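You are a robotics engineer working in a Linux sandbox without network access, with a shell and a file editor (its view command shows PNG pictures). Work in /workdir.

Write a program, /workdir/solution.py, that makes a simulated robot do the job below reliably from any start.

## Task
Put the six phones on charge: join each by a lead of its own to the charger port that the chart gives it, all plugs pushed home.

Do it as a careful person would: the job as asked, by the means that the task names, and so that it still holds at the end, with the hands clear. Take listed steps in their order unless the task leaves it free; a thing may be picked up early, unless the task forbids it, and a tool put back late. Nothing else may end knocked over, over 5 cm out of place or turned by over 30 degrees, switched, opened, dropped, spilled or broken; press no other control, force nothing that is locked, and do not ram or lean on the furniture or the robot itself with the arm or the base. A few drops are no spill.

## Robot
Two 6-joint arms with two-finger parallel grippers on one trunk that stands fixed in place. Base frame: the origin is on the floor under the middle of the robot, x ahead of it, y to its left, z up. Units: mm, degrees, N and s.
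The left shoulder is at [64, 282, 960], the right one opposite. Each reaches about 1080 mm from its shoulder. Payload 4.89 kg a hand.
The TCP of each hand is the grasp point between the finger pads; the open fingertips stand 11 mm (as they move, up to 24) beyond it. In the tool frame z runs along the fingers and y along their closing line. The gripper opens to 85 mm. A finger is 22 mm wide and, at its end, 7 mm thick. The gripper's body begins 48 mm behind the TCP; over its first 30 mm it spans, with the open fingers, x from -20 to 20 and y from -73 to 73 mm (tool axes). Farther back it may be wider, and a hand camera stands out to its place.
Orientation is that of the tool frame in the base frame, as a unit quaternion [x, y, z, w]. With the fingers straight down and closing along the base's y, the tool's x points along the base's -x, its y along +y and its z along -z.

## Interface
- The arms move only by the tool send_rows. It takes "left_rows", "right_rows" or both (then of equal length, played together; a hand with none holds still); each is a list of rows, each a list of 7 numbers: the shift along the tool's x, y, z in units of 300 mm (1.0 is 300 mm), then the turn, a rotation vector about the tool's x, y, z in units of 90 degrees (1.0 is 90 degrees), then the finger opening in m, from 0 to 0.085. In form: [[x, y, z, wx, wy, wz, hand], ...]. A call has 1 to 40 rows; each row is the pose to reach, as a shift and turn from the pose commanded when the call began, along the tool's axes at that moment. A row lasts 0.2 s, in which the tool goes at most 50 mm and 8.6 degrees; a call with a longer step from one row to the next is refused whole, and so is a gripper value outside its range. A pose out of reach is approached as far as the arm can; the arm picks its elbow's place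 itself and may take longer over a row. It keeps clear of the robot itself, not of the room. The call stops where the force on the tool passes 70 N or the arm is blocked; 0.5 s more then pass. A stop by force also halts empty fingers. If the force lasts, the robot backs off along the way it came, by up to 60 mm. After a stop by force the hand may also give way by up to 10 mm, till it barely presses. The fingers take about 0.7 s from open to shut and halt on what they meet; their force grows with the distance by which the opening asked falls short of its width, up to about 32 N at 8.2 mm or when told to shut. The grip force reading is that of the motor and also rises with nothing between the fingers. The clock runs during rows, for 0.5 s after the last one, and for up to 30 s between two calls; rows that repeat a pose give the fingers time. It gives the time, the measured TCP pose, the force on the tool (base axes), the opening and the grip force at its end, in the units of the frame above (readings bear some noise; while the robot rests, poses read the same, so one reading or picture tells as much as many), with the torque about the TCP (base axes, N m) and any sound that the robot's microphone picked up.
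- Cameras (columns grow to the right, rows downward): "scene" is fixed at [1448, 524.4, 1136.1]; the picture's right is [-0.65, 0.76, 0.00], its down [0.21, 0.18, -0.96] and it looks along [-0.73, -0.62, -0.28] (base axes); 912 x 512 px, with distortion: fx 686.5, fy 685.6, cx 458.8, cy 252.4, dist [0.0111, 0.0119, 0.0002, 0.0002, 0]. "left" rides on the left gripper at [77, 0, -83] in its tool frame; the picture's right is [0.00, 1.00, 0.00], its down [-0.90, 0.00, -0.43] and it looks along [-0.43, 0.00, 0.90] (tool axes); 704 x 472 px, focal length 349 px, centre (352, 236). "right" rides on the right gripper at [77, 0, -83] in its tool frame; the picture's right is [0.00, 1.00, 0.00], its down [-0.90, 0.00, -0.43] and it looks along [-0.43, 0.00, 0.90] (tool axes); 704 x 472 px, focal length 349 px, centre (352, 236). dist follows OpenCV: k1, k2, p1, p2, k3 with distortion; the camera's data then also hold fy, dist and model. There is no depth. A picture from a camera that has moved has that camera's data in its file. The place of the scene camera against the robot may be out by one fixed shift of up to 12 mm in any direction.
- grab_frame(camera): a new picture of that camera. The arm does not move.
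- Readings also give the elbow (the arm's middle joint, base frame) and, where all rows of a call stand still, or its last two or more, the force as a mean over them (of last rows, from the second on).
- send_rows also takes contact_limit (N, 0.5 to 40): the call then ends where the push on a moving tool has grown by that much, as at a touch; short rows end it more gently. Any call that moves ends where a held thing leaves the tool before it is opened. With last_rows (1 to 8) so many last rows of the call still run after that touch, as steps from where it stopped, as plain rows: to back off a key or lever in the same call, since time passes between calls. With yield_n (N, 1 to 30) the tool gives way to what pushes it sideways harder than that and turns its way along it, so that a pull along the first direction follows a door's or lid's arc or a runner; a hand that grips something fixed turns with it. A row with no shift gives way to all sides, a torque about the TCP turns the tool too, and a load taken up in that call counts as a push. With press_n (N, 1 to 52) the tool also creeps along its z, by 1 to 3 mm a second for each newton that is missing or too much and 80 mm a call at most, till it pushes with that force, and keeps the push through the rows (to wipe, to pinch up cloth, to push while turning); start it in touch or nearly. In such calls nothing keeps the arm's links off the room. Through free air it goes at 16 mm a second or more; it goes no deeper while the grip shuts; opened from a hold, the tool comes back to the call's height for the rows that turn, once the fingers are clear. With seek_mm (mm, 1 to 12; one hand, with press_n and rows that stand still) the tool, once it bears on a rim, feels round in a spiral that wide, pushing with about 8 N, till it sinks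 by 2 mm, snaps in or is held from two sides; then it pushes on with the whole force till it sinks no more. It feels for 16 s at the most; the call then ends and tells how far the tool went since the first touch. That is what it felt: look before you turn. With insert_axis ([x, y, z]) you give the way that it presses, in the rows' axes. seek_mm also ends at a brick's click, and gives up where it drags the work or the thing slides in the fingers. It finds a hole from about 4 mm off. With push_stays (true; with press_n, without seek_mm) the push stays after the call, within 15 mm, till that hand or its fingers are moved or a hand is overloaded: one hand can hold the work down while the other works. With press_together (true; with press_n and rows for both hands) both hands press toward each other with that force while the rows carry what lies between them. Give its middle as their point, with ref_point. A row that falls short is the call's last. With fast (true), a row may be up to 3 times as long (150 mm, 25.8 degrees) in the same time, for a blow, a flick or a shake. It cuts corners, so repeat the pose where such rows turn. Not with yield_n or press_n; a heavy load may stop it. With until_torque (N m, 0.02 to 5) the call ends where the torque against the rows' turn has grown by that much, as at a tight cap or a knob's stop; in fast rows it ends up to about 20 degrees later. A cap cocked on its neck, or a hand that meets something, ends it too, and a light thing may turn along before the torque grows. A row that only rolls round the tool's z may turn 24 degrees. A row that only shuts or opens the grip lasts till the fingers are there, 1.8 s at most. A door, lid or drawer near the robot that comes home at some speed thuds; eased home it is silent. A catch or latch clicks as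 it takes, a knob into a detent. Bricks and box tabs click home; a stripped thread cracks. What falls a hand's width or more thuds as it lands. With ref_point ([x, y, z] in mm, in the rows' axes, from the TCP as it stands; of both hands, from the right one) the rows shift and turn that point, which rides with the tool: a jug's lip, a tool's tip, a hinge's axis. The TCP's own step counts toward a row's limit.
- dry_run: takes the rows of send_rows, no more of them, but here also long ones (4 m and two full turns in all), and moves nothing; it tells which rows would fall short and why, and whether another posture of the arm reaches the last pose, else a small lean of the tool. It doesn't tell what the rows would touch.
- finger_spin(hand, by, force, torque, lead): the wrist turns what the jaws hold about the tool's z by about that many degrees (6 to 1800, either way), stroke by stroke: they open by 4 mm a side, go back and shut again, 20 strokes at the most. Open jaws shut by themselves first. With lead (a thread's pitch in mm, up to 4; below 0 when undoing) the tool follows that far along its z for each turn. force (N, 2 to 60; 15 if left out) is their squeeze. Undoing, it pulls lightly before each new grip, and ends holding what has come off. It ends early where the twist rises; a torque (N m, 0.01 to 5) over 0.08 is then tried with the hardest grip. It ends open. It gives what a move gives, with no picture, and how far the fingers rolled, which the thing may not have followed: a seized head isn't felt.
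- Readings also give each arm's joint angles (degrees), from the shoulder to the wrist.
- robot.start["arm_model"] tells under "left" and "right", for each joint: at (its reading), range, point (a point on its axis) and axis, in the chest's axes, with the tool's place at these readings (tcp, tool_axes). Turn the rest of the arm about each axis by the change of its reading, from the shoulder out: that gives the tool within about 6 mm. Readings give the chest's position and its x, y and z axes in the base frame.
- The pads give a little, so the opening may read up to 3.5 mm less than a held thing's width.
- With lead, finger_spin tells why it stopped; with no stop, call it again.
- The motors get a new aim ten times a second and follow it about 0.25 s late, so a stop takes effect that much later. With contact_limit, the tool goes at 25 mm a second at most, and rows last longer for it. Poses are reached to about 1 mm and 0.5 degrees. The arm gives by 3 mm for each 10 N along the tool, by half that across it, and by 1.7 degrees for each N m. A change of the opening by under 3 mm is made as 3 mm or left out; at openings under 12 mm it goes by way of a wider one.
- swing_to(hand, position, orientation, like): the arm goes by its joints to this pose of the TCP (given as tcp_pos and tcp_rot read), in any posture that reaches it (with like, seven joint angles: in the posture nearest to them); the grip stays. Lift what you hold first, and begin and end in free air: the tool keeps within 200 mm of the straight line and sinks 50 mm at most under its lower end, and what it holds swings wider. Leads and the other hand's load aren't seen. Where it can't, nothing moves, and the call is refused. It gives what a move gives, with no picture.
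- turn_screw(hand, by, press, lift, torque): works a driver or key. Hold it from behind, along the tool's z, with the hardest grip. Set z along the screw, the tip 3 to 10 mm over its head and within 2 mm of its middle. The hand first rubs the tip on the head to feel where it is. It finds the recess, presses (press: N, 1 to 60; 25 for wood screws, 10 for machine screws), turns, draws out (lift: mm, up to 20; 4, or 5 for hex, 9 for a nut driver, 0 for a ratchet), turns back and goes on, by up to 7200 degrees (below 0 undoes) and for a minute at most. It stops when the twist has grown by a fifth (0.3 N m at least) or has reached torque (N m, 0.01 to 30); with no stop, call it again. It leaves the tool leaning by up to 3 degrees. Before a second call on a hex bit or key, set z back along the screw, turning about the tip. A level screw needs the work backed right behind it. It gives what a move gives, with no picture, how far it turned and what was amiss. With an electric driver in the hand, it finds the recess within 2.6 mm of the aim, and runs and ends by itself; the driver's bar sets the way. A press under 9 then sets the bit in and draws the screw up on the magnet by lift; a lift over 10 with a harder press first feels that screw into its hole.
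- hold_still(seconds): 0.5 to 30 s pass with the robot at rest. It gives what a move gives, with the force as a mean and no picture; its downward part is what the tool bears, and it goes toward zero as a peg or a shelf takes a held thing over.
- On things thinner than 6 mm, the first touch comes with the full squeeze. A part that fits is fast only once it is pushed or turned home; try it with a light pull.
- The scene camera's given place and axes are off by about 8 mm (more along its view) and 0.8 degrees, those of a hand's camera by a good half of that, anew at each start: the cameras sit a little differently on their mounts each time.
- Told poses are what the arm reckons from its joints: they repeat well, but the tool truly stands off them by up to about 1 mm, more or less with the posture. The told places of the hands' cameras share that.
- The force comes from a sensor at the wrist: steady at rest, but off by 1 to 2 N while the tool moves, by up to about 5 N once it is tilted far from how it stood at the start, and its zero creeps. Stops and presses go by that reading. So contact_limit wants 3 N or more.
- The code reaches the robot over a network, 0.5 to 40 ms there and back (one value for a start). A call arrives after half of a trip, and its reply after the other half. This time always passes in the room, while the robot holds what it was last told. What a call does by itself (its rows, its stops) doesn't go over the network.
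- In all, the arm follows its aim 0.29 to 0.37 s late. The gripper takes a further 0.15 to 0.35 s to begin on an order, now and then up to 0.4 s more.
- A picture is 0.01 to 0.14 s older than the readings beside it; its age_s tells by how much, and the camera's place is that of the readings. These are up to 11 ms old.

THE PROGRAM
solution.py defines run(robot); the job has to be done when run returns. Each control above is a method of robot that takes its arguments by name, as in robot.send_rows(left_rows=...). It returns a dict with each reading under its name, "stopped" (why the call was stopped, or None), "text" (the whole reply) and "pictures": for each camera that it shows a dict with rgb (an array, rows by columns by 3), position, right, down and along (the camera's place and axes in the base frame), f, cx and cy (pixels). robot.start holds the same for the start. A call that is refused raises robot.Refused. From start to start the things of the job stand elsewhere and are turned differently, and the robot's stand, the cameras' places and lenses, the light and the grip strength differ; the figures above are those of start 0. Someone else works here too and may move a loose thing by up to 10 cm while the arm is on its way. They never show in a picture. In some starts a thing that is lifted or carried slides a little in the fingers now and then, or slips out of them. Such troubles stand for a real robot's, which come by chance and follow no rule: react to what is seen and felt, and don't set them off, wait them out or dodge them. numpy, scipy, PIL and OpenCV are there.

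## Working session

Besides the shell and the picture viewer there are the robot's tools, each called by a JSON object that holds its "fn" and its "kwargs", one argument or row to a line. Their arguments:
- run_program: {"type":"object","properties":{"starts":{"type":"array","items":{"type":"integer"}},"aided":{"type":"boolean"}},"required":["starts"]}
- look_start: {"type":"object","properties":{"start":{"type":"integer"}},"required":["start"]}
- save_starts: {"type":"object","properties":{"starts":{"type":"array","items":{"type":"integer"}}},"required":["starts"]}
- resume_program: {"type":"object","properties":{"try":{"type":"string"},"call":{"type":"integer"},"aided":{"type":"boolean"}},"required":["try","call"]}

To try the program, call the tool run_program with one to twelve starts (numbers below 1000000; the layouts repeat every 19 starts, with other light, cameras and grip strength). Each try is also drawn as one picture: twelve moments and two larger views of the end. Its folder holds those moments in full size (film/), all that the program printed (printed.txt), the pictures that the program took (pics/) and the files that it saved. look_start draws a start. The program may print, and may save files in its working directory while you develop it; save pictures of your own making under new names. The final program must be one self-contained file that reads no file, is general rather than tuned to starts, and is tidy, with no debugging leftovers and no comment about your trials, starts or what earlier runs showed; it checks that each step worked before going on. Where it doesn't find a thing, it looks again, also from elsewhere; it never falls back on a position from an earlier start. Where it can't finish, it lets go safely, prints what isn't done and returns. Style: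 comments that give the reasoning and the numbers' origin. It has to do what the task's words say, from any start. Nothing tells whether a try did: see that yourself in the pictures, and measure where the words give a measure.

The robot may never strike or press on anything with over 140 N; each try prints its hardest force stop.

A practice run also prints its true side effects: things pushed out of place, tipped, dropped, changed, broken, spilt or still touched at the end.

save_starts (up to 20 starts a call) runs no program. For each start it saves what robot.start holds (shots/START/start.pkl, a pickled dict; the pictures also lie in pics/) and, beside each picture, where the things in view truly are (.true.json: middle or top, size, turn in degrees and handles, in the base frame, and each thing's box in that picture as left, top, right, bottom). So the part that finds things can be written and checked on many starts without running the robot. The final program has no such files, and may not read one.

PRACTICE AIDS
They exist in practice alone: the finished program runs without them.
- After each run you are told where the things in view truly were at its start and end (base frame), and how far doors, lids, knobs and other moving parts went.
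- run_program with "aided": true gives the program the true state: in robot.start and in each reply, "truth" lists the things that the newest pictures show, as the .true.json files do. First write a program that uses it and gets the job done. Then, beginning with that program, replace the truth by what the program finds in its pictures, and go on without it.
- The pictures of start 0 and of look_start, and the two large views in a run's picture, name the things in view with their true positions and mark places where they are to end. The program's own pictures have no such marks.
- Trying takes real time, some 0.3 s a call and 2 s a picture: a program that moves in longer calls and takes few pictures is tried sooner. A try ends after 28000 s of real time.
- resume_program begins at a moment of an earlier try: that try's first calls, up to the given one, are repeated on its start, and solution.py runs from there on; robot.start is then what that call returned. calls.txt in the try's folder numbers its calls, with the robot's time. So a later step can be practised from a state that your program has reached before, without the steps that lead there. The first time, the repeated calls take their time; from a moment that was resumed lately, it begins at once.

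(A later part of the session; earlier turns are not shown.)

```bash
cd /workdir; cat src/40_plugs.py src/50_survey.py
```

```text
# ---------------------------------------------------------------------------------- the leads

class Kind:
    """The shape of a plug, measured in close pictures; the widths agree with the grip's reading."""

    def __init__(self, name, width, height, length, tip_width, tip_length):
        self.name, self.width, self.height, self.length = name, width, height, length
        self.tip_width, self.tip_length = tip_width, tip_length


WIDE, SMALL = Kind('wide', 16.0, 8.0, 24.0, 12.0, 9.0), Kind('small', 12.0, 7.0, 22.0, 8.3, 6.5)
SLEEVE_LENGTH, SLEEVE_WIDTH, CABLE_WIDTH, CABLE_LENGTH = 10.0, 5.5, 3.6, 355.0


class Plug:
    """Where a plug lies.  `front` is the middle of its body's front face, where the metal tip
    begins; `heading` points from there back to its cable, and that end is raised by `tilt`."""

    def __init__(self, kind, front, heading, white, score, tilt=0.0):
        self.kind, self.front, self.heading, self.tilt = kind, front, heading % 360, tilt
        self.white, self.score = white, score
        self.measured = False  # whether its height and tilt are known for sure
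        self.axis = np.cos(np.radians(tilt)) * direction(heading) + np.sin(np.radians(tilt)) * UP

    def at(self, back):
        return self.front + back * self.axis

    @property
    def middle(self):
        return self.at(self.kind.length / 2)

    @property
    def cable_end(self):
        return self.at(self.kind.length + SLEEVE_LENGTH)

    def spine(self):
        """Points along its axis from the tip to the sleeve's end, and its half width at each."""
        kind = self.kind
        backs = np.arange(-kind.tip_length, kind.length + SLEEVE_LENGTH + 1, 3.0)
        widths = np.select([backs < 0, backs < kind.length + 1], [kind.tip_width, kind.width],
                           SLEEVE_WIDTH)
        return self.at(backs[:, None]), widths / 2

    def moved(self, shift, turn=0.0, tilt=0.0, kind=None):
        """The same plug shifted, turned about its middle and given this tilt."""
        plug = Plug(kind or self.kind, self.front, self.heading + turn, self.white, self.score, tilt)
        plug.front = self.middle + shift - plug.kind.length / 2 * plug.axis
        return plug
    def __repr__(self): return '%s%s(%.0f,%.0f,%.0f q%.2f%s)' % (self.kind.name[0], 'bw'[int(self.white)], *self.middle[:2], self.heading, self.score, ' z%.1f t%.1f' % (self.middle[2], self.tilt) if self.tilt or abs(self.middle[2] - 744) > 2 else '')  #D


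@functools.lru_cache(2000)
def outline(kind, step, slant=(0.0, 0.0)):
    """A filter that answers 1 to this plug's outline, and the row of its body's front face.

    Rows run from the tip back along the cable.  The first layer weighs what has the plug's own
    colour, the second what has the other.  Seen from aside, a plug shows its flanks too and looks
    wider and longer by its height times `slant` (less a little for its rounded edges).
    """
    fine = 0.25
    across, back = np.meshgrid(np.arange(-16, 16 + fine, fine), np.arange(-16, 46 + fine, fine))
    wider, longer = 0.4 * kind.height * np.array(slant)
    shape = ((abs(across) < kind.width / 2 + wider) & (back > -longer)
             & (back < kind.length + longer))
    shape |= ((abs(across) < kind.tip_width / 2 + wider / 2) & (back > -kind.tip_length - longer / 2)
              & (back < 1))
    shape |= (abs(across) < SLEEVE_WIDTH / 2) & (back > 1) & (back < kind.length + SLEEVE_LENGTH)
    shape |= (abs(across) < CABLE_WIDTH / 2) & (back > 1)
    inward = cv2.distanceTransform(shape.astype(np.uint8), cv2.DIST_L2, 3) * fine
    outward = cv2.distanceTransform((~shape).astype(np.uint8), cv2.DIST_L2, 3) * fine
    # The outline tells most, so the body's core counts for less; the cable soon bends away.
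    fade = np.clip((kind.length + 19 - back) / 9, 0, 1)
    inside = shape * np.where(inward < 2.5, 1.0, 0.5) * fade
    outside = (~shape & (outward < 3.0)) * fade
    own = inside / inside.sum() - outside / outside.sum()
    # The other colour may lie over the plug or beside it, and the metal tip may show either.
    other = own * np.where(shape, np.where(back < 0, 1.0, 0.6), 0.3)
    every = int(round(step / fine))
    weights = cv2.blur(np.dstack([own, other]).astype(np.float32), (every | 1, every | 1))
    return weights[::every, ::every] * every ** 2, int(round(16 / step))


def distinct(plugs):
    """The surest of these sightings, without those that overlap a surer one."""
    kept = []
    for plug in sorted(plugs, key=lambda plug: -plug.score):
        spine = np.array([plug.at(back) for back in (0, 11, 22)])
        if plug.score > 0.35 and all(np.linalg.norm(spine - other.at(back), axis=1).min() > 9
                                     for other in kept for back in (-4, 4, 12, 20, 28)):
            kept.append(plug)
    return kept


class Tabletop:
    """What one picture shows of the table in front of the station, as maps at 0.5 mm a cell."""

    STEP = 0.5

    def __init__(self, view, station):
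        self.view, self.eye, self.station = view, view.pos, station
        self.height = station.table + 4.0  # half way up a plug
        self.origin = station.at(-330, -30, 4.0)
        places = grid(self.origin, station.across, station.ahead, np.arange(0, 720, self.STEP),
                      np.arange(0, 350, self.STEP))
        rgb = view.sample(places)
        self.seen = ((view.sample(places, view.clear_of_open_fingers()) > 250)
                     & ~station.hides(view.pos, places[::4, ::4]).repeat(4, 0).repeat(4, 1))
        # White, black and metal all lack the wood's yellow, so the share of it that is missing
        # in a cell tells how much of the cell is covered, however blurred the picture is.
        yellow = rgb[..., 0] - rgb[..., 2] * station.cast
        bright = rgb.mean(2) + 1
        tint = tints(rgb[::4, ::4])
        wood = wood_tint(tint[self.seen[::4, ::4]])
        bare = (np.hypot(*np.moveaxis(tint[..., 1:] - wood[1:], -1, 0)) < 0.12) & self.seen[::4, ::4]
        bare = cv2.erode(bare.astype(np.uint8), np.ones((3, 3), np.uint8)).astype(np.float32)

        def of_bare_wood(values):
            """The values as the wood close by has them, in whatever shade lies there."""
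            blurred = [cv2.GaussianBlur(layer, (0, 0), 3) + 0.01 * cv2.GaussianBlur(layer, (0, 0), 15)
                       for layer in (values[::4, ::4] * bare, bare)]
            usual = np.median(values[::4, ::4][bare > 0]) if bare.any() else 1.0
            return cv2.resize((blurred[0] + 1e-5 * usual) / (blurred[1] + 1e-5), values.shape[::-1])

        self.cover = np.clip(1.25 * (0.9 - yellow / np.maximum(of_bare_wood(yellow), 3)), 0, 1)
        self.cover[~self.seen] = 0.4
        # In log brightness, black plugs lie 0.55 or more under the wood's and white ones above it.
        whiteness = np.clip((np.log(bright / of_bare_wood(bright)) + 0.35) / 0.45, 0, 1)
        whiteness[~self.seen] = 0.5
        self.colours = self.cover[..., None] * np.dstack([1 - whiteness, whiteness])
        # The table's top is the hull of the wood; the dark floor beyond it is no plug.
        self.on_table = np.zeros(self.seen.shape, np.uint8)
        solid = cv2.findNonZero(cv2.erode(bare, np.ones((3, 3), np.uint8)).astype(np.uint8))
        if solid is not None:
            cv2.fillConvexPoly(self.on_table, cv2.convexHull(solid) * 4, 1)
            self.on_table = cv2.dilate(self.on_table, np.ones((17, 17), np.uint8))

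    def cells(self, points):
        offset = np.asarray(points) - self.origin
        return np.stack([offset @ self.station.across, offset @ self.station.ahead], -1) / self.STEP

    def read(self, layer, points):
        """A map's values at a grid of places."""
        return cv2.remap(layer.astype(np.float32, copy=False), self.cells(points).astype(np.float32),
                         None, cv2.INTER_LINEAR, borderMode=cv2.BORDER_REPLICATE)

    def as_seen(self, points):
        """Where things that are not on the table appear in the maps."""
        sight = points - self.eye
        return self.eye + sight * (self.height - self.eye[2]) / sight[..., 2:]

    def without(self, plugs):
        """The map of colours without these plugs; a cable of the other colour on them stays."""
        layers = [self.colours[..., white] * self.seen for white in (0, 1)]
        for plug in plugs:
            side = direction(plug.heading - 90)
            for point, girth in zip(*plug.spine()):
                corners = [point + across * (girth + 1.5) * side + along * 3 * plug.axis + up * girth / 2 * UP
                           for across, along, up in itertools.product((-1, 1), repeat=3)]
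                cells = cv2.convexHull(self.cells(self.as_seen(np.array(corners))).round().astype(np.int32))
                metal = (point - plug.front) @ plug.axis < 0
                for layer in layers if metal else [layers[int(plug.white)]]:
                    cv2.fillConvexPoly(layer, cells, 0)
        return np.dstack(layers)

    def fit(self, rough, turns):
        """The best fit within 7 mm and these turns of a roughly known plug, at its height."""
        kind, sight, fits = rough.kind, rough.middle - self.eye, []
        weights, front_row = outline(kind, self.STEP, tuple(
            round(abs(sight @ direction(rough.heading + turn) / sight[2]), 1) for turn in (-90, 0)))
        weights = weights[..., ::-1].copy() if rough.white else weights
        columns = (np.arange(weights.shape[1] + 28) - weights.shape[1] // 2 - 14) * self.STEP
        rows = (np.arange(weights.shape[0] + 28) - front_row - 14) * self.STEP
        for turn in turns:
            trial = rough.moved(0, turn, rough.tilt)
            places = grid(trial.front, direction(trial.heading - 90), trial.axis, columns, rows)
            scores = cv2.matchTemplate(self.read(self.colours, self.as_seen(places)), weights,
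                                       cv2.TM_CCORR)
            _, score, _, (column, row) = cv2.minMaxLoc(scores)
            fits.append((score, *places[row + front_row, column + weights.shape[1] // 2], turn))
        # The mean over the fits that are nearly as good as the best is finer than their steps.
        fits = np.array(fits)
        score = fits[:, 0].max()
        *front, turn = np.average(fits[:, 1:], 0, np.maximum(fits[:, 0] - score + 0.015, 0))
        plug = Plug(kind, np.array(front), rough.heading + turn, rough.white, score, rough.tilt)
        body = grid(plug.front, direction(plug.heading - 90), plug.axis, np.arange(-5, 6), np.arange(kind.length))
        black, white = self.read(self.colours, self.as_seen(body)).mean((0, 1))
        plug.score -= 0.3 * ((white > black) != plug.white)
        return plug

    def plug_near(self, rough, kinds):
        rough = max((self.fit(rough.moved(0, 0, rough.tilt, kind), range(-12, 13, 6))
                     for kind in kinds), key=lambda plug: plug.score)
        return self.fit(rough, range(-5, 6))

    def plugs(self):
        """All that looks like a loose plug, the surest first."""
        colours = cv2.resize(self.colours, None, fx=0.5, fy=0.5, interpolation=cv2.INTER_AREA)
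        weights, front_row = outline(Kind('either', 14.5, 7.5, 23.0, 10.0, 8.0), 1.0)
        middle = np.array([weights.shape[1] // 2, front_row + 11.5])
        headings, answers = np.arange(0, 360, 15), []
        for heading in headings:
            turn = cv2.getRotationMatrix2D(middle, float(self.station.heading - heading), 1.0)
            turn[:, 2] += 36 - middle
            answers.append(cv2.filter2D(colours, -1, cv2.warpAffine(weights[..., 0], turn, (73, 73))))
        found = []
        for white in (0, 1):
            mixed = [answer[..., white] + 0.4 * answer[..., 1 - white] for answer in answers]
            best, which = np.max(mixed, 0), np.argmax(mixed, 0)
            best[~(self.seen & (self.on_table > 0))[::2, ::2]] = 0
            peaks = np.argwhere((best == cv2.dilate(best, np.ones((9, 9), np.uint8))) & (best > 0.25))
            for row, column in sorted(peaks, key=lambda peak: -best[tuple(peak)])[:20]:
                middle = self.origin + column * self.station.across + row * self.station.ahead
                if all(np.linalg.norm(middle - plug.middle) > 11 or plug.score < 0.6 for plug in found):
                    rough = Plug(WIDE, middle, headings[which[row, column]], bool(white), 0.0)
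                    rough.front = middle - WIDE.length / 2 * rough.axis
                    found += [self.plug_near(rough.moved(0, flip), (WIDE, SMALL)) for flip in (0, 180)]
        return distinct(found)

    def links(self, start, heading, white, plugs):
        """For each plug, how well a cable of this colour is seen to run to it from `start`.

        Many paths are grown at once, 4 mm a step, and those are kept that stay on such a cable
        and bend least.  The answer is near 1 for an unbroken cable and 0 where no path arrives.
        """
        cable = cv2.GaussianBlur(0.4 * self.cover + 0.6 * self.colours[..., int(white)], (0, 0), 1.2)
        cable[~self.seen | (self.on_table == 0)] = 0.55  # a cable may or may not be there
        turns = np.array([0, -5, 5, -11, 11, -19, 19, -28, 28])  # at most a radius of 8 mm
        ends = np.array([plug.cable_end for plug in plugs]).reshape(-1, 3)
        arrivals = np.array([plug.heading + 180 for plug in plugs])
        places = start + np.array([-2, 0, 2])[:, None] * direction(heading - 90)
        headings, bends, costs = np.full(3, float(heading)), np.zeros(3), np.zeros(3)
        best = np.zeros(len(plugs))
        for count in range(1, int(1.25 * CABLE_LENGTH / 4)):
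            costs = (costs[:, None] + (turns / 45) ** 2 + ((turns - bends[:, None]) / 30) ** 2).ravel()
            bends, headings = np.tile(turns, len(bends)), (headings[:, None] + turns).ravel()
            angles = np.radians(headings)
            places = places.repeat(len(turns), 0) + 4 * np.column_stack(
                [np.cos(angles), np.sin(angles), 0 * angles])
            costs += 1 - self.read(cable, places[None])[0]
            order = np.argsort(costs)
            states = np.column_stack([places[order, :2] / 2, headings[order] / 10]).round()
            kept = order[np.sort(np.unique(states @ [1e6, 1e3, 1], return_index=True)[1])[:600]]
            places, headings, bends, costs = places[kept], headings[kept], bends[kept], costs[kept]
            if count > 0.8 * CABLE_LENGTH / 4:
                there = ((np.linalg.norm(places[:, None, :2] - ends[:, :2], axis=2) < 5)
                         & (abs(wrapped(headings[:, None] - arrivals)) < 35))
                best = np.maximum(best, (there * (1 - costs[:, None] / count)).max(0))
        return best


class Overlay(Tabletop):
    """What pictures from several sides have in common, as if seen from far above.

    Cables and plugs in the air appear at another place in each picture, and so drop out, while a
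    plug that lies on the table under them stays whole.
    """

    def __init__(self, tops):
        vars(self).update(vars(tops[0]))
        seen = np.array([top.seen for top in tops])
        self.eye, self.seen = self.origin + 1e6 * UP, seen.any(0)
        self.cover = np.where(seen == self.seen, [top.cover for top in tops], 1).min(0)
        # The colour is that which most of the pictures show there.
        colours = sum(top.colours * top.seen[..., None] for top in tops) + np.float32(1e-6)
        self.colours = colours * (self.cover / colours.sum(2))[..., None]
        self.on_table = np.max([top.on_table for top in tops], 0)


def in_space(rough, top, slanted):
    """A plug's true height and tilt, from its fits to a picture from above and one from aside.

    To each eye, the plug's axis lies in one plane with its fit; the two planes cross in it.
    """
    plug, other = (tabletop.plug_near(rough, [rough.kind]) for tabletop in (top, slanted))
    eye, other_eye = top.eye, slanted.eye
    normal, other_normal = np.cross(plug.front - eye, plug.axis), np.cross(other.front - other_eye, other.axis)
    axis = np.cross(normal, other_normal)
    axis *= np.sign(axis @ plug.axis) / np.linalg.norm(axis)
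    sight = plug.front - eye
    front = eye + sight * ((other_eye - eye) @ other_normal) / (sight @ other_normal)
    score = (plug.score + other.score) / 2
    return Plug(plug.kind, front, np.degrees(np.arctan2(axis[1], axis[0])), rough.white, score,
                np.clip(np.degrees(np.arcsin(axis[2])), -50, 50))


def locate(rough, eye, top, slanted):
    """Measure a plug that was seen from `eye` in two close pictures.

    It may hang on a cable, and so be anywhere along that line of sight; low is likelier.
    """
    table, found = top.station.table, []
    for height in range(4, 60, 9):
        along = (eye - rough.middle) * (table + height - rough.middle[2]) / (eye - rough.middle)[2]
        found.append(in_space(rough.moved(along), top, slanted))
        if found[-1].score > 0.62 and abs(found[-1].middle[2] - table - height) < 7:
            break
    plug = in_space(max(found, key=lambda plug: plug.score - abs(plug.middle[2] - table) / 500), top, slanted)
    # Against plugs known to lie flat, the method reads 2 degrees of tilt too little and 1.5 mm of
    # height too much, and scatters by as much again.  Within that, a plug lies flat on the table.
    tilt = plug.tilt + 2 if abs(plug.tilt + 2) > 4 else 0.0
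    resting = plug.kind.height / 2 + plug.kind.length / 2 * np.sin(np.radians(abs(tilt)))
    free = plug.middle[2] - table - resting
    return plug.moved(-(free if free < 5 else 1.5) * UP, 0, tilt)



def as_seated(plug, views):
    """How a plug that is to sit in a hole really stands; its score is the sharpness of its flanks.

    Averaged along the body, the flanks are sharpest at the true turn, whatever lies behind them.
    A tilt shows as a turn to those views that see the plug from aside.
    """
    kind = plug.kind
    columns = np.arange(-kind.width / 2 - 6, kind.width / 2 + 6.1, 0.25)
    maps = [tints(view.rgb)[..., :2] for view in views]
    trials = []
    for turn, tilt in itertools.product(range(-14, 15), range(-12, 13, 3)):
        trial = Plug(kind, plug.front, plug.heading + turn, plug.white, 0.0, tilt)
        across = direction(trial.heading - 90)
        places = grid(trial.front, across, trial.axis, columns, np.arange(3, kind.length - 2))
        for view, tint in zip(views, maps):
            sight = trial.middle - view.pos
            flank = kind.width / 2 + 0.4 * kind.height * abs(sight @ across / sight[2])
            profile = view.sample(places, tint).mean(0)
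            edges = np.linalg.norm(profile[4:] - profile[:-4], axis=1)
            left, right = (edges[abs(side * columns[2:-2] - flank) < 2].max() for side in (-1, 1))
            trial.score += np.sqrt(left * right) / len(views)
        trials.append(trial)
    # Where the views cannot tell, the plug is taken to be level.
    return max(trials, key=lambda trial: trial.score * (1 - abs(trial.tilt) / 300))


# --------------------------------------------------------------------------------- the survey

class Hole:
    """A port or a phone's socket: the middle of its opening, and the kind of plug that it takes."""

    def __init__(self, name, kind, place):
        self.name, self.kind, self.place = name, kind, place
        self.partner = None  # the hole that the chart joins it to
        self.end = None  # the end of a lead that sits in it
        self.misses = 0  # how often a plug has not gone in since the hole was measured


class Surveyor:
    """Looks at the workplace with the right hand's camera, and keeps what it has measured."""

    def __init__(self, robot):
        self.robot, self.hand = robot, Hand(robot, 'right')
        self.mount = np.zeros(6)
        self.station = self.chart = None
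        self.holes = []

    def look_from(self, pos, heading, pitch=0.0, roll=0.0):
        # The rows at rest let the fingers open and the arm stand still before the picture.
        dwell = 1 if self.hand.opening > 80 else 3
        self.hand.move(leg(pos, self.hand.leaned(pos, heading, pitch, roll), 85, dwell=dwell))
        return self.picture()

    def picture(self):
        reply = self.robot.grab_frame(camera='right')
        self.truth = reply.get('truth') or []  #D
        log('  picture', self.robot.n)  #D
        return View(reply['pictures']['right'], self.mount)

    def look_around(self, stands):
        """Pictures from stands given as across, ahead, height, turn, pitch and roll."""
        return [self.look_from(self.station.at(*stand[:3]), self.station.heading + stand[3], *stand[4:])
                for stand in stands]

    def find_station(self):
        """Find the rack from above, 350 mm over the table, and return that picture."""
        # The left hand makes room.  The right one turns close to the trunk, away from the board.
        Hand(self.robot, 'left').move(leg([520, 460, 1100]))
        self.hand.move(leg([min(self.hand.pos[0], 540), self.hand.pos[1], 1100]),
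                       leg([560, -130, 1100], hand_frame(135)))
        for x, y in ((780, -130), (760, -30), (700, 100)):
            view = self.look_from(np.array([x, y, 1090.0]), 90, -10)
            if self.place_station(view):
                return view
        raise Trouble('the rack with the phones is not to be seen')

    def place_station(self, view):
        rack = find_rack(view, USUAL_TABLE)
        if rack:
            middle, heading = rack
            self.station = Station(middle + CHARGER_AHEAD * direction(heading) - PHONE_TOP * UP, heading)
        return bool(rack)

    def measure_ports(self, views):
        """Set the station by the row of its six ports."""
        station = self.station
        offsets = (np.arange(6) - 2.5) * PORT_PITCH
        guesses = [station.at(offset, 0, PORT_HEIGHT) for offset in offsets]
        found = [find_hole(good_views(views, guess, station.heading), guess, station.heading,
                           PORT_SIZE, (6, 7, 5)) for guess in guesses]
        log('ports', [(station.local(place), round(contrast, 2)) for place, contrast in found])  #D
        clear = np.array([contrast > 0.35 for _, contrast in found])
        if clear.sum() < 4:
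            raise Trouble("the charger's ports are not clearly seen")
        places = np.array([place for place, _ in found])[clear]
        run, middle = np.polyfit(offsets[clear], places, 1)
        self.station = Station(middle - PORT_HEIGHT * UP, np.degrees(np.arctan2(run[1], run[0])) + 90)
        log('station', self.station.origin, self.station.heading)  #D

    def measure_socket(self, views, guess):
        """The phones lie loose, so each socket is sought by itself, at the shelf's height."""
        station = self.station
        place, contrast = find_hole(good_views(views, guess, station.heading), guess, station.heading,
                                    SOCKET_SIZE, (12, 6, 0))
        log('socket', station.local(place), round(contrast, 2))  #D
        return place if contrast > 0.2 else None

    def measure_again(self, socket):
        """A phone may have been nudged since the survey."""
        across = self.station.local(socket.place)[0]
        views = self.look_around([(min(across, 115) + aside, -10, 135, 0, -35, 0) for aside in (-70, 0)])
        place = self.measure_socket(views, socket.place + AXIS_DROP * UP)
        if place is not None:
            socket.place[:2] = place[:2]

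    def feel_height(self):
        """Touch the charger's top between two numbers: the hand's own reckoning of heights is up
        to 1 mm off, and the fingers have to stop just short of the table."""
        station, hand = self.station, self.hand
        top = station.at(0, -18, CHARGER_TOP + FINGER_LENGTH)
        hand.move(leg(top + 60 * UP, hand_frame(station.heading), 0, dwell=2), leg(top + 5 * UP, dwell=2))
        if hand.travel(leg(top - 5 * UP, step=1.5), contact_limit=4):
            raise Trouble("the charger's top is not where it was seen")
        log('felt', hand.pos[2] - top[2])  #D
        station.origin[2] += hand.pos[2] - top[2]
        hand.move(leg(top + 60 * UP))

    def read_chart(self, views, phones):
        """The phones' places in the rack in the order of the chart's rows."""
        for stand in ((20, 0, 240, 0, -45, 0), (90, 0, 240, 0, -45, 0), (-60, 0, 240, 0, -45, 0), None):
            for view in views:
                reading = self.chart.read(view, phones)
                if reading:
                    order, paper = reading
                    self.station.cast = paper[0] / paper[2]
                    return order
            views = self.look_around([stand] if stand else [])
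        raise Trouble('the chart cannot be read')

    def survey(self):
        """Measure the station's holes, and pair them as the chart says."""
        above = self.find_station()
        # The hand is turned about each of its axes for the calibration; the lower stands face
        # the openings, and two of the others the chart.
        views = [above] + self.look_around([
            (70, 0, 210, 45, 0, 15), (50, 0, 230, 5, -45, 0), (-70, 0, 230, 20, -45, 0),
            (-100, 20, 200, -40, 0, -15), (-120, -10, 122, 0, -35, 0), (0, -10, 122, 0, -35, 0),
            (115, -10, 125, 0, -35, 0)])
        features = calibrate(views, self.mount)
        self.place_station(above)
        self.measure_ports(views)
        station = self.station
        self.chart = Chart(features, station)
        phones = phone_colours(above, station)
        sockets = []
        for slot in range(6):
            guess = station.at((slot - 2.5) * PHONE_PITCH, -CHARGER_AHEAD, SOCKET_HEIGHT)
            place = self.measure_socket(views, guess)
            sockets.append(Hole('phone %d in the rack' % (slot + 1), SMALL, guess if place is None else place))
        order = self.read_chart(views[2:4], phones)
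        self.feel_height()
        for socket in sockets:
            socket.place[2] = station.table + SOCKET_HEIGHT - AXIS_DROP
        slots = range(6) if first_port_is_nearest(above, station) else range(5, -1, -1)
        ports = [Hole('port %d' % (row + 1), WIDE, station.at((slot - 2.5) * PORT_PITCH, 0, PORT_HEIGHT - AXIS_DROP))
                 for row, slot in enumerate(slots)]
        # The chart lists the ports from 1 to 6, top down.
        for port, slot in zip(ports, order):
            port.partner, sockets[slot].partner = sockets[slot], port
        self.holes = ports + sockets
```

```bash
cd /workdir; sed -n 1,320p src/60_skills.py
```

```text
# --------------------------------------------------------------------------- handling a plug

CARRY_HEIGHT = 92.0  # of the fingertips: over the phones and the cables that hang from them
GIVE = 0.42  # mm that the hand gives for each N along a plug, as read after pushes
PLAIN = 900  # the oddness up to which a grasp is better than sliding the plug first
LANDINGS = range(-44, 36, 4)  # how far behind a grasp the open fingers may come down
FOLLOWS = 0.92  # the share of a fingertip's way that a plug pressed under it goes along

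# The gripper as boxes: half width, half depth less half the opening, and the span along the tool.
HULL = np.array([(11, 6, 5, 24.8), (11, 9, -13, 5), (14, 30, -48, -13), (20, 55, -78, -48),
                 (40, 35, -150, -78), (55, 45, -300, -150)])
FINGER_FRONT = np.array([-FINGER_WIDTH / 2, 0, FINGER_LENGTH])  # between the tips' front corners


class End:
    """One end of a lead, followed from picture to picture and into its hole."""

    def __init__(self, plug, eye):
        self.plug, self.eye = plug, eye  # as last seen, and from where
        self.kind, self.white = plug.kind, plug.white
        self.twin = None
        self.hole = self.goal = None  # the hole that it sits in, and the one that it is meant for
        self.failures = self.shifts = 0
        self.setbacks = 0  # failures since it was last in the fingers or set free
        self.fumbles = 0  # grasps that failed where it lies now
        self.hint = None  # a doubtful sighting, with its eye, that the next close look is to try
        self.doubts = 0  # how often it was put in afresh because it looked askew
        self.searched = []  # where it was sought in vain since it was last in the fingers


class Hold:
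    """An end in the fingers.  `front` is the middle of its body's front face in the tool's axes;
    the plug is level when the hand has this pitch and roll, unless the hold is only `rough`."""

    def __init__(self, end, front, pitch, roll=0.0, rough=False):
        self.end, self.kind = end, end.kind
        self.front, self.pitch, self.roll, self.rough = front, pitch, roll, rough


class Grasp:
    """A way to take a plug by its flanks: with this turn, pitch and roll against the plug."""

    def __init__(self, plug, turn, pitch, roll, table, pitches):
        self.turn, self.pitch, self.roll = turn, pitch, roll
        kind, skew, heading = plug.kind, np.radians(abs(turn)), plug.heading + turn
        # Only a plug that lay flat, taken nearly square with a pitch that suits its hole, can go
        # straight there.  Any other is levelled first, and has to stand out of the fingers for it.
        self.rough = bool(plug.tilt or plug.middle[2] > table + 5 or pitch not in pitches or roll > 2)
        depth = kind.height / 2 - (1.2 if self.rough else 0.4)
        self.opening = kind.width * np.cos(skew) + 30 * np.sin(skew) + 8
        self.axes = hand_frame(heading, pitch + plug.tilt, roll)
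        # The fingers stay 3 mm short of the plug's front, and more where they will lean over it.
        lead = 3 + 18 * np.tan(np.radians(np.clip(pitch, 0, 15))) - kind.length / 2
        depth -= FINGER_WIDTH * np.sin(np.radians(max(-pitch, 0)))
        corner = plug.middle + hand_frame(heading, plug.tilt) @ [lead, 0, depth]
        lowest = min((self.axes @ [x * FINGER_WIDTH, y * (self.opening / 2 + FINGER_THICK), 0])[2]
                     for x in (0, 1) for y in (-1, 1))
        # Rolled, the lower finger is set right on the table, as it rises while the grip shuts.
        corner[2] = max(corner[2], table + 0.4 - 0.12 * roll - lowest)
        self.pos = corner - self.axes @ FINGER_FRONT
        # When rolled, the upper finger must still meet 5 mm of the flank, whose edges are round.
        raised = ((self.opening + kind.width) / 2 + FINGER_THICK) * np.sin(np.radians(roll))
        self.bites = raised < kind.height - 5


def plug_axis(pitch):
    """The way from a held plug's tip to its cable, in the tool's axes."""
    return hand_frame(0, pitch).T @ direction(0)


def touches(pos, axes, opening, end):
    """Whether the gripper at this pose would touch that end.  A sideways push of only 3 N levers
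    a plug out of its seat, so one in a hole is given 3 mm more room."""
    points, girths = end.plug.spine()
    x, y, z = ((points - pos) @ axes).T[..., None]
    width, depth, back, front = HULL.T
    room = 3.0 if end.hole else 0.0
    girths = girths[:, None] + room
    return ((abs(x) < width + 1 + room) & (abs(y) < depth + opening / 2 + girths)
            & (z > back) & (z < front + girths)).any()


def overlap(plug, other):
    """Whether two plugs overlap as seen from above."""
    (points, girths), (other_points, other_girths) = plug.spine(), other.spine()
    apart = np.linalg.norm(points[:, None, :2] - other_points[:, :2], axis=2)
    return (apart < girths[:, None] + other_girths).any()


class Handler(Surveyor):
    """The things that the hand can do with one plug."""

    def __init__(self, robot):
        super().__init__(robot)
        self.ends = []
        self.hold = None
        self.bias = 0.0  # by how much the holes were felt to lie across from their seen places
        self.dice = np.random.default_rng(0)

    def whim(self, end):
        """A random cost that grows with an end's failures, so that no try repeats the last one."""
        return min(end.failures, 4) * self.dice.random()

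    def across(self, point):
        return self.station.local(point)[0]

    def reaches(self, pos, axes):
        """Whether the arm gets to this pose.  Leaning far, it would bring the housing of its
        wrist, which stands out by 70 mm, down on the phones."""
        forearm = self.hand.forearm(pos, axes)
        return (forearm is not None and self.chart.clears(*forearm)
                and not self.station.holds(forearm[1], 70))

    def fits(self, pos, axes, opening, ends=()):
        """Whether the arm reaches this pose, clear of the chart, the furniture and these ends."""
        if not self.reaches(pos, axes):
            return False
        hull = pos + np.array([[x * width, y * (depth + opening / 2), z]
                               for width, depth, back, front in HULL for x in (-1, 1)
                               for y in (-1, 0, 1) for z in np.linspace(back, front, 4)]) @ axes.T
        return not (self.station.holds(hull, 0.5).any()
                    or any(touches(pos, axes, opening, end) for end in ends))

    def seated(self):
        return [end for end in self.ends if end.hole]

    def loose(self):
        return [end for end in self.ends if not end.hole]

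    def rise(self, **options):
        """Lift the hand to the carrying height, back along its fingers as far as they lean away
        from the robot; tell whether it got there."""
        hand, across = self.hand, self.station.across
        lift = self.station.table + CARRY_HEIGHT + FINGER_LENGTH - hand.pos[2]
        lean = max(hand.axes[:, 2] @ across, 0) / max(-hand.axes[2, 2], 0.6)
        return lift <= 0 or hand.travel(leg(hand.pos + min(lift, 10) * UP, step=5),
                                        leg(hand.pos + lift * (UP - lean * across), step=30), **options)

    def above(self, pos, heading, pitch=0.0, roll=0.0):
        """The leg to the carrying height over a pose."""
        over = np.append(pos[:2], self.station.table + CARRY_HEIGHT + FINGER_LENGTH)
        return leg(over, self.hand.leaned(over, heading, pitch, roll), step=35, dwell=1)

    def look_at(self, end):
        """Measure a loose plug from 200 mm, from above and from 125 mm to its side, with the open
        fingers over all cables.  Return both pictures."""
        station, (rough, eye) = self.station, end.hint or (end.plug, end.eye)
        off_square = wrapped(2 * (rough.heading - station.heading)) / 2
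        heading = station.heading + np.clip(off_square - np.clip(off_square, -30, 30), -30, 60)
        tops = []
        for aside in (125, 0):
            for roll in range(0, 50, 4):
                axes = hand_frame(heading, 0, roll)
                pos = rough.middle + aside * direction(heading + 90) - (112 + 1.5 * roll) * axes[:, 2]
                if self.hand.forearm(pos, axes) is not None:
                    break
            tops.append(Tabletop(self.look_from(pos, heading, 0, roll), station))
        plug, best = locate(rough, eye, tops[1], tops[0]), tops[1]
        log('close', plug)  #D
        # A plug in the open scores 0.7, one among cables 0.55, and cables alone up to 0.45.
        if plug.score < 0.62:
            overlay = Overlay(tops)
            sink = rough.middle[2] - station.table - end.kind.height / 2
            lying = overlay.plug_near(rough.moved(-sink * UP), [end.kind])
            log('  lying', lying)  #D
            if lying.score > plug.score + 0.04:
                plug, best = lying, overlay
        for t in self.truth:  #D
            if 'plug' in t['name'] and np.linalg.norm(t['centre'] - plug.middle) < 15: log('   truth', t['name'], t['centre'] - plug.at((plug.kind.length - plug.kind.tip_length) / 2), (t['yaw'] - 90) % 360, 'tilt', 90 - t['tilt'])  #D
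        end.hint = None
        other = best.plug_near(plug, [WIDE if plug.kind is SMALL else SMALL])
        log('  other %.2f' % other.score) if other.score > plug.score - 0.1 else 0  #D
        if plug.score < max(0.48, other.score - 0.07):
            end.searched.append(rough.middle)
            raise Trouble('the %s plug is not where it was seen' % end.kind.name)
        plug.measured = best is tops[1] and plug.score > 0.6
        end.plug, end.eye = plug, tops[1].eye
        return tops

    def plan_grasp(self, plug, pitches, others, limit, shove=False):
        """The plainest grasp that the arm can make among these other ends, or None.

        `pitches` are those that suit its hole, and `limit` is the greatest oddness allowed.  The
        pads square a plug that lies up to 20 degrees off their line.  Pitched backward, they only
        catch its rear corners.  With `shove` the fingers may push a loose plug out of their way.
        """
        def oddness(choice):
            pitch = choice[1]
            return np.square(choice) @ [1, 0.5, 6] + 200 * (pitch not in pitches) + PLAIN * (pitch < -5)

        if any(other.hole and overlap(plug, other.plug) for other in others):
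            return None
        choices = itertools.product(range(-20, 21, 5), range(-25, 31, 5), range(0, 7, 2))
        for choice in sorted(choices, key=oddness):
            if oddness(choice) > limit:
                break
            grasp = Grasp(plug, *choice, self.station.table, pitches)
            if grasp.bites and any(self.lands(grasp, back * direction(plug.heading), others)
                                   for back in (LANDINGS if shove else [0])):
                return grasp
        return None

    def lands(self, grasp, offset, others):
        """Whether the open fingers can come down so far from a grasp, clear of the other ends,
        and slide from there to the grasp without meeting one that sits in a hole."""
        seated = [other for other in others if other.hole]
        return (self.fits(grasp.pos + offset, grasp.axes, grasp.opening, others)
                and all(self.fits(grasp.pos + share * offset, grasp.axes, grasp.opening, seated)
                        for share in ((0, 0.5) if offset.any() else ())))

    def way_in(self, end, over, axes, tops, grasp=None):
        """Where the fingers had best come down: by how much beside a plug, and how much behind it.

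        From the side, the shut fingers push away a cable that hangs along and above the plug.  From
        behind or before it, the open fingers of a `grasp` push away one that lies across it.  But
        they must not land on a cable, nor sweep a low one over the plug, which would take it along.
        A place is taken to be filled if all the pictures show the same colour there.
        """
        station, plug = self.station, end.plug
        sideways, backward = direction(plug.heading - 90), direction(plug.heading)
        across, along = np.meshgrid(np.arange(-40, 41), np.arange(-58, 49))
        heights = np.arange(-plug.kind.height, 80, 2)
        places = np.array([grid(over + axes @ [0, 0, FINGER_LENGTH] + height * UP, sideways, backward,
                                across[0], along[:, 0]) for height in heights])
        filled = np.min([top.read(top.without(other.plug for other in self.loose()),
                                  top.as_seen(np.concatenate(places))) for top in tops], 0)
        filled = filled.max(2).reshape(places.shape[:3])
        # Cables sink toward the table on their way from the phones, so the rest is likely a mirage.
        beside, ahead, height = np.moveaxis(station.local(places), -1, 0)
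        filled *= np.where(height < np.maximum(SOCKET_HEIGHT - 0.4 * ahead, 18), 1, 0.3)
        high, low = filled[heights > -2].max(0), filled[heights < 10].max(0)
        level = filled[abs(heights - 4) < 6].max(0)
        # Close to the phones their cables do not show against the charger; yet caught on its edge
        # there, a cable would lever its plug out.
        for other in self.seated():
            high += ((other.kind is SMALL) & (ahead[0] < 45)
                     & (abs(beside[0] - self.across(other.hole.place)) < 8))

        def crossed(layer, footprint):
            """About 1 if a cable runs through the footprint."""
            return min(layer[footprint].sum() / (20 * CABLE_WIDTH), 1.2)

        def risk(choice):
            aside, back = choice
            row = abs(along - back) < FINGER_WIDTH / 2 + 2
            risk = (crossed(high, row & (abs(across - aside) < 9)) + abs(aside) / 150 + abs(back) / 100
                    + 0.7 * crossed(level, row & (abs(across - aside / 2) < abs(aside) / 2 + 9))
                    + 0.2 * self.whim(end))
            if grasp:
                risk += crossed(low, row & (abs(abs(across) - grasp.opening / 2 - FINGER_THICK / 2) < 4))
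            return risk

        def possible(aside, back):
            others = [other for other in self.ends if other is not end]
            return (self.fits(over + aside * sideways + back * backward, axes, 0, self.seated())
                    and (not grasp or self.lands(grasp, back * backward, others)))

        choices = sorted(itertools.product(range(-30, 31, 6), LANDINGS if grasp else [0]), key=risk)
        aside, back = next((choice for choice in choices if possible(*choice)), (0, 0))
        log('  way', aside, back, '%.2f of %.2f' % (risk((aside, back)), risk((0, 0))))  #D
        return aside * sideways, back * backward

    def come_over(self, end, over, axes, aside):
        """Bring the shut fingers down by so much `aside` of a plug, and then to just above it."""
        hand, entry = self.hand, over + aside
        hand.move(leg(entry - 85 * axes[:, 2] / -axes[2, 2], axes, 0, dwell=2),
                  leg(entry - 35 * axes[:, 2], step=30))
        # The force reading wanders while the hand moves, so one stop may be a false one.
        if not hand.travel(leg(entry, step=5, dwell=1), leg(over, step=5, dwell=1), contact_limit=5):
            hand.travel(leg(np.append(hand.pos[:2], over[2]), step=3), leg(over, step=3, dwell=1), contact_limit=5)
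        if np.linalg.norm(hand.pos - over) > 4:
            raise Trouble('the way to the %s plug is barred' % end.kind.name)

    def take(self, end, grasp, tops):
        """Pick up a loose plug."""
        hand, kind, plug = self.hand, end.kind, end.plug
        log('take', plug, grasp.turn, grasp.pitch, grasp.roll)  #D
        over = grasp.pos + (kind.height + 1.5) * UP
        aside, back = self.way_in(end, over, grasp.axes, tops, grasp)
        self.come_over(end, over + back, grasp.axes, aside)
        hand.grip(grasp.opening)
        if not hand.travel(leg(grasp.pos + back, step=2), contact_limit=4):
            # They stand on something; if that is a cable, they can pass over it and still bite.
            if hand.pos[2] - grasp.pos[2] > CABLE_WIDTH + 1:
                raise Trouble('something lies beside the %s plug' % kind.name)
            hand.travel(leg(hand.pos + 0.4 * (grasp.roll < 4) * UP))
        if back.any() and not hand.travel(leg(np.append(grasp.pos[:2], hand.aim[2]), step=4),
                                          leg(dwell=1), contact_limit=5):
            raise Trouble('a cable holds the fingers off the %s plug' % kind.name)
        hand.grip(0)
        if hand.gap > kind.width + 2.2 and hand.pos[2] < grasp.pos[2] + 2:
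            # A cable is caught along with the plug: take the plug above it.
            hand.grip(grasp.opening)
            hand.travel(leg(np.append(grasp.pos[:2], grasp.pos[2] + CABLE_WIDTH - grasp.rough)))
            hand.grip(0)
        if not -1.5 < hand.gap - kind.width < 2.2:
            if not plug.measured:
                end.searched.append(plug.middle)
            raise Trouble('the fingers closed to %.1f mm on the %s plug' % (hand.gap, kind.name))
        # The pads turn the plug about its middle until it lies square between them.
        front = hand.axes.T @ (plug.middle - hand.pos) * [1, 0, 1] - kind.length / 2 * plug_axis(grasp.pitch)
        log('hold', front, hand.gap)  #D
        self.hold = Hold(end, front, grasp.pitch, rough=grasp.rough or not plug.measured)
        end.fumbles, end.setbacks, end.searched = 0, 0, []
        if back @ plug.axis > 0:
            # The cable that was pushed forward lies on the tip, which is drawn out from under it.
            hand.travel(leg(hand.pos + back + 5 * plug.axis + 2 * UP, step=5), contact_limit=6)
        # A stop at the very start comes from a cable under a fingertip, not from one over the plug.
        low = hand.pos[2] + 8
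        if not (self.rise(contact_limit=6) or hand.pos[2] < low and self.rise(contact_limit=6)):
            raise Trouble('the %s plug is caught under something, or has slipped' % kind.name)
        self.check_hold()

    def check_hold(self):
        kind, gap = self.hold.kind, self.hand.gap
        if abs(gap - (np.hypot(kind.width, kind.height) if self.hold.roll else kind.width)) > 2:
            raise Trouble('the fingers are %.1f mm apart with the %s plug' % (gap, kind.name))
```

```bash
cd /workdir; sed -n 321,620p src/60_skills.py
```

```text
    def held_front(self):
        return self.hand.pos + self.hand.axes @ self.hold.front

    def put_down(self, laid):
        """Lay the held plug on the table like this one."""
        hand, hold = self.hand, self.hold
        log('put down', laid)  #D
        pos = laid.front - hand_frame(laid.heading, hold.pitch, hold.roll) @ hold.front
        self.rise()
        hand.turn_toward(hand_frame(laid.heading))
        hand.travel(self.above(pos, laid.heading, hold.pitch, hold.roll),
                    leg(pos + 20 * UP, hand.leaned(pos + 20 * UP, laid.heading, hold.pitch, hold.roll),
                        step=25, dwell=1))
        hand.travel(leg(pos - UP, step=3), contact_limit=4)
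        hold.end.plug = laid
        self.let_go()

    def let_go(self):
        if not self.hand.opening:
            self.hand.grip(self.hand.gap + 9)
        self.hold = None
        self.rise()

    def slide(self, end, shift, turn, tops, nearer=0):
        """Press a fingertip on a plug and draw it along over the table by this shift and turn.

        This needs no room beside the plug, and the hand may lean as far as the reach asks for.
        A plug at the very limit of that is first drawn a short way, and pressed so much `nearer`.
        """
        hand, plug, kind, way = self.hand, end.plug, end.kind, shift / FOLLOWS
        # The finger begins on the plug's trailing side, as it creeps forward over it.
        sideways = direction(plug.heading - 90)
        early = np.clip((shift - way) @ sideways / 2, 2 - kind.width / 2, kind.width / 2 - 2)
        early += np.copysign(nearer, shift @ sideways)
        sink = (plug.middle[2] - self.station.table - kind.height / 2) * UP

        def stroke(back, skew, roll):
            """Poses along the way, with the hand growing as upright as the reach allows."""
            spot = plug.at(kind.length / 2 + back) + early * sideways + kind.height / 2 * UP

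            def pose(share, last_roll):
                axes = hand_frame(plug.heading + skew + share * turn, 0, roll + share * (last_roll - roll))
                edge = [0, -np.sign(roll) * FINGER_THICK, FINGER_LENGTH]
                return spot + share * way - axes @ edge, axes

            rolls = np.sign(roll) * np.arange(6, abs(roll), 3)
            last_roll = next((less for less in rolls if self.reaches(*pose(1, less - 2 * np.sign(roll)))), roll)
            return (pose(share, last_roll) for share in np.linspace(0, 1, 5))

        def oddness(choice):
            back, skew, roll = choice
            return (3 * abs(back) + abs(wrapped(2 * skew)) / 8 + abs(roll) + 8 * self.whim(end)
                    + abs(wrapped(plug.heading + skew - self.station.heading)) / 10)

        choices = (itertools.product((0, -7), range(-180, 180, 5), range(36, 49)) if nearer else
                   itertools.product((0, 8, 16), range(-180, 180, 15), range(-42, 49, 3)))
        choice = next((choice for choice in sorted(choices, key=oddness)
                       if all(self.fits(pos - sink, axes, 0, self.seated()) for pos, axes in stroke(*choice))), None)
        if not choice and nearer < kind.width / 2 - 3:
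            return self.slide(end, shift * min(22 / np.linalg.norm(shift), 1), 0, tops, nearer + 1.5)
        if not choice:
            raise Trouble('the %s plug at %s is out of reach' % (kind.name, plug.middle.round()))
        log('slide', plug, shift[:2], '%.0f' % turn, 'near', nearer, 'hand', *choice)  #D
        (first, axes), *others = stroke(*choice)
        over = first + (2 + 0.25 * abs(plug.tilt)) * UP
        self.come_over(end, over, axes, self.way_in(end, over, axes, tops)[0])
        hand.travel(leg(first - sink - 6 * UP, step=2), contact_limit=4)
        # 1.2 mm beyond the touch make some 4 N.  At over 10 mm a second the fingertip would skid.
        pressed = (hand.pos[2] - first[2] - 1.2) * UP
        log('  pressed', pressed[2])  #D
        hand.travel(leg(first + pressed, dwell=1),
                    *(leg(pos + pressed, axes, step=1.8) for pos, axes in others),
                    leg(dwell=1), leg(others[-1][0] + pressed + 5 * UP), contact_limit=9)
        end.plug = plug.moved(shift - sink, turn)
        self.rise(contact_limit=5)

    def pitches_for(self, hole):
        """With which pitches of the hand a plug from the table can be put into this hole."""
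        station, good = self.station, []
        for pitch in (0, 5, 10, 15):
            seat = hole.place - hand_frame(station.heading, pitch) @ [-14 - 0.3 * pitch, 0, 21]
            if all(self.reaches(seat + ahead * station.ahead, hand_frame(station.heading, pitch, 1))
                   for ahead in (0, hole.kind.tip_length + 5)):
                good.append(pitch)
        return good

    def press(self, force, way, stretch):
        """Push that way with this force during the leg; return whether a plug snapped in."""
        hand, snaps = self.hand, self.hand.snaps
        hand.travel(stretch, press_n=force, insert_axis=[float(x) for x in hand.aim_axes.T @ way])
        # The commanded pose now lies deeper than the hand, by what the arm gives.
        hand.aim = hand.pos - GIVE * (hand.force @ way) * way
        return hand.snaps > snaps

    def level(self, hole):
        """Press the held plug on the charger's top, with the hand pitched as this hole needs it.

        The plug turns between the pads until it lies flat, and the hand's height then tells how
        deep it sits in them.
        """
        hand, station, hold, kind = self.hand, self.station, self.hold, self.hold.kind
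        cables = [self.across(end.hole.place) for end in self.seated() if end.kind is SMALL]
        choices = itertools.product(self.pitches_for(hole), range(-135, 136, 5))
        for pitch, across in sorted(choices, key=lambda choice: (
                8 * abs(choice[0] - hold.pitch / 2) + abs(choice[1] - self.across(hole.place)))):
            axes = hand_frame(station.heading, pitch)
            # It turns about the middle of what the pads cover of it.
            pivot = kind.length / 2 + 5 * (hold.pitch < 0)
            front = hold.front + pivot * (plug_axis(hold.pitch) - plug_axis(pitch))
            flat = station.at(across, -kind.length - 7, CHARGER_TOP + kind.height / 2)
            pos = flat - axes @ front
            if (all(abs(across - cable) > 27 for cable in cables)
                    and self.reaches(pos + 25 * UP, axes) and self.reaches(pos, axes)):
                break
        else:
            return
        hand.move(self.above(pos, station.heading, pitch), leg(pos + 16 * UP, axes, step=20, dwell=1))
        self.peek('before level')  #D
        # Against the full grip, 10 N turn it only half way; 30 N leave it within a degree.
        self.press(30, -UP, leg(dwell=12))
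        deeper = flat[2] - (hand.pos + hand.axes @ front)[2]
        log('level', across, hold.pitch, pitch, '%.1f' % deeper)  #D
        hold.front, hold.pitch, hold.rough = front + hand.axes.T @ (deeper * UP), pitch, False
        hand.travel(leg(pos + 8 * UP, step=5), self.above(pos, station.heading, pitch))
        self.check_hold()

    def depth_in(self, hole):
        return self.hold.kind.tip_length - (self.held_front() - hole.place) @ self.station.ahead

    def rock(self, hole):
        """Push a plug that has found the opening, and rock it; return whether it snapped in.

        The snap takes some 16 N, and a plug that is more than 3 degrees askew jams half way.  One
        from the table mostly has its nose too low, one from a socket too high.
        """
        hand, station = self.hand, self.station
        pos, axes, nose = hand.pos, hand.axes, 1 if self.hold.roll else -1
        for pitch, roll in ((0, 0), (4, 0), (0, 4), (0, -4), (8, 0), (-4, 0), (-8, 0), (0, 0)):
            turn = Rotation.from_rotvec(nose * pitch * axes[:, 1] + roll * station.ahead, degrees=True)
            to, to_axes = hole.place + turn.apply(pos - hole.place), turn.as_matrix() @ axes
            if self.reaches(to, to_axes):
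                slack = hand.aim + hand.aim_axes @ self.hold.front - (to + to_axes @ self.hold.front)
                to = to + (slack @ station.ahead) * station.ahead
                snapped = self.press(22, -station.ahead, leg(to, to_axes, step=1.5, dwell=4))
                log('  rock', pitch, roll, 'depth %.1f' % self.depth_in(hole), snapped)  #D
                if snapped:
                    return True
        return False

    def sidesteps(self, hole, end):
        """How far across from a hole the hand may come down with or for this end, the best first.

        Coming straight down, it cannot drive a cable before it.  But it passes beside one that
        hangs from a phone above, and then nudges it away: on the outside of that cable's bend, or
        if it is the end's own cable, on the inside, as it would get a twist otherwise.
        """
        for other in self.seated():
            apart = self.across(other.hole.place) - self.across(hole.place)
            if abs(apart) < 24 and other.hole.place[2] > hole.place[2] + 10:
                outside = self.across(other.hole.place) - self.across(other.twin.plug.middle)
                side = np.copysign(28, -outside if other is end.twin else outside)
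                return [apart + side, apart - side, 0]
        return [0, 20, -20]

    def try_hole(self, hole, attempt):
        """Feel for the hole with the held plug and push it home; return whether it snapped in."""
        hand, station, hold = self.hand, self.station, self.hold
        axes = hand_frame(station.heading, hold.pitch, hold.roll)
        seat = hole.place - axes @ hold.front
        before = seat + self.bias * station.across + (hold.kind.tip_length + 4) * station.ahead
        entry = sorted((before + offset * station.across + 3 * station.ahead
                        for offset in self.sidesteps(hole, hold.end)),
                       key=lambda place: not self.fits(place, axes, hole.kind.width + 4, self.seated()))[attempt]
        log('insert', hole.name, seat, self.bias, entry - before)  #D
        hand.move(self.above(entry, station.heading, hold.pitch, hold.roll),
                  leg(entry + 20 * UP, hand.leaned(entry, station.heading, hold.pitch, hold.roll), step=20))
        clear = hand.travel(leg(entry, step=5, dwell=1), leg(before, axes, step=5, dwell=1), contact_limit=6)
        self.check_hold()
        self.peek()  #D

        def drawn_back():
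            out = hand.pos + max((before - hand.pos) @ station.ahead, 0) * station.ahead
            return leg(out, step=6, dwell=1)

        def poke(offset):
            """After a miss, push lightly: the rim could shift the plug in the fingers."""
            if depths:
                hand.travel(drawn_back())
                hand.move(leg(before + 1.6 * (offset[0] * station.across + offset[1] * UP), axes, dwell=1))
            snapped = self.press(13 if depths else 22, -station.ahead, leg(dwell=9))
            depths[offset] = self.depth_in(hole)
            log('  try', *offset, 'depth %.1f' % depths[offset], snapped)  #D
            return snapped

        # An opening's funnel takes a plug from 1.1 mm off, so pokes 1.6 mm apart leave no gap.
        # The second is well beside the opening, and shows how deep one goes that misses it.
        depths, snapped = {}, False
        for offset in [(0, 0), (-3, 0), (1, 0), (-1, 0), (0, 1), (0, -1), (1, 1), (-1, 1), (1, -1), (-1, -1)] * clear:
            snapped, deepest = poke(offset), max(depths, key=depths.get)
            if not snapped and depths[deepest] > min(depths.values()) + 1.2:
                snapped = (deepest != offset and poke(deepest)) or self.rock(hole)
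                break
            if snapped or depths[offset] < -5:
                break
        if snapped:
            self.bias += 0.5 * np.clip((hand.pos - seat) @ station.across - self.bias, -2, 2)
            hand.travel(leg(hand.pos, step=4, dwell=1))
            log('SEATED', hole.name, offset, 'off', hand.pos - seat, 'F', hand.force)  #D
        else:
            self.peek('failed')  #D
            hand.travel(drawn_back(), leg(entry, axes, step=8))
            self.rise()
            if min(depths.values(), default=0) > 4:
                raise Trouble('the %s plug has slid back between the fingers' % hold.kind.name)
        return snapped

    def insert(self, hole):
        """Put the held plug into the hole, push it home and let it go."""
        hold = self.hold
        for attempt in range(3):
            if (attempt or hold.rough) and not hold.roll:
                self.level(hole)
            if self.try_hole(hole, attempt):
                front = np.append(self.held_front()[:2], hole.place[2])
                hole.end, hold.end.hole = hold.end, hole
                hold.end.plug = Plug(hold.kind, front, self.station.heading, hold.end.white, 1.0)
                return self.let_go()
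        hole.misses += 1
        raise Trouble('the plug does not go into %s' % hole.name)

    def unseat(self, end):
        """Note that an end has left its hole.  Its cable would lay it some way before the charger."""
        front = self.station.at(self.across(end.hole.place), 55, end.kind.height / 2)
        end.plug = end.plug.moved(front - end.plug.front)
        end.hole.end = end.hole = None

    def grip_seated(self, end):
        """Close the fingers on a plug that sits in a hole.

        A plug picked off the table lies square to the fingers, so the hand must be upright to put
        it in, and upright it does not reach the farthest holes.  A plug meant for one of those is
        taken with the hand leaning outward.  At 28 degrees the pads bear on two opposite edges of
        the body, straight across its diagonal, and so do not twist it.
        """
        hand, station, kind, front = self.hand, self.station, end.kind, end.plug.front
        pitches = self.pitches_for(end.hole) if self.pitches_for(end.goal) else []
        if pitches:
            pitch, roll = pitches[0], 0
            grasp = Grasp(end.plug, 0, pitch, roll, station.table, pitches)
            pos = grasp.pos
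            aside = self.sidesteps(end.hole, end)[end.failures % 3] * station.across
            self.come_over(end, pos + (kind.height + 2.5) * UP, grasp.axes, aside)
            hand.grip(grasp.opening)
        else:
            pitch, roll = 0, 28
            axes = hand_frame(station.heading, pitch, roll)
            # 8.5 mm behind the body's front, the lower finger clears the shelf.
            pos = front - axes @ [-19.5, 0, 14]
            hand.move(leg(pos - 40 * axes[:, 2], axes, kind.width + 12, dwell=3))
        if not hand.travel(leg(pos, step=4, dwell=2), contact_limit=5):
            raise Trouble('the way to the plug in %s is barred' % end.hole.name)
        hand.grip(0)
        if hand.gap < kind.height - 2:
            self.unseat(end)
            raise Trouble('a %s plug has left its hole' % kind.name)
        if abs(hand.gap - kind.width) > 3.5:
            raise Trouble('the fingers closed to %.1f mm on the plug in %s' % (hand.gap, end.hole.name))
        self.hold = Hold(end, hand.axes.T @ (front - hand.pos) * [1, 0, 1], pitch, roll)

    def draw_out(self, end):
        """Take a plug out of its hole; return whether it sat fast, as a pop tells."""
        hand, pops = self.hand, len(self.hand.pops)
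        self.grip_seated(end)
        self.unseat(end)
        hand.move(leg(hand.pos + 22 * self.station.ahead, step=3, dwell=1))
        self.hold.rough = len(hand.pops) == pops
        del hand.pops[pops:pops + 1]
        self.check_hold()
        self.rise(contact_limit=6)
        return not self.hold.rough

    def tug(self, toward):
        """Carry the held plug so far out that its cable draws the other end away from there."""
        hand, station = self.hand, self.station
        out = station.at(min(self.across(toward), -40), 260, 0)
        # The other plug begins to follow when the two are 250 mm apart, and is to come 80 mm.
        out[2] += np.sqrt(max(330 ** 2 - np.linalg.norm((out - toward)[:2]) ** 2, 150 ** 2))
        back = hand.pos, hand.axes
        hand.travel(leg(out, hand.leaned(out, station.heading, 15), step=10, dwell=1), contact_limit=4)
        log('tug', out, hand.pos)  #D
        hand.travel(leg(*back, step=20, dwell=1))
        self.check_hold()
```

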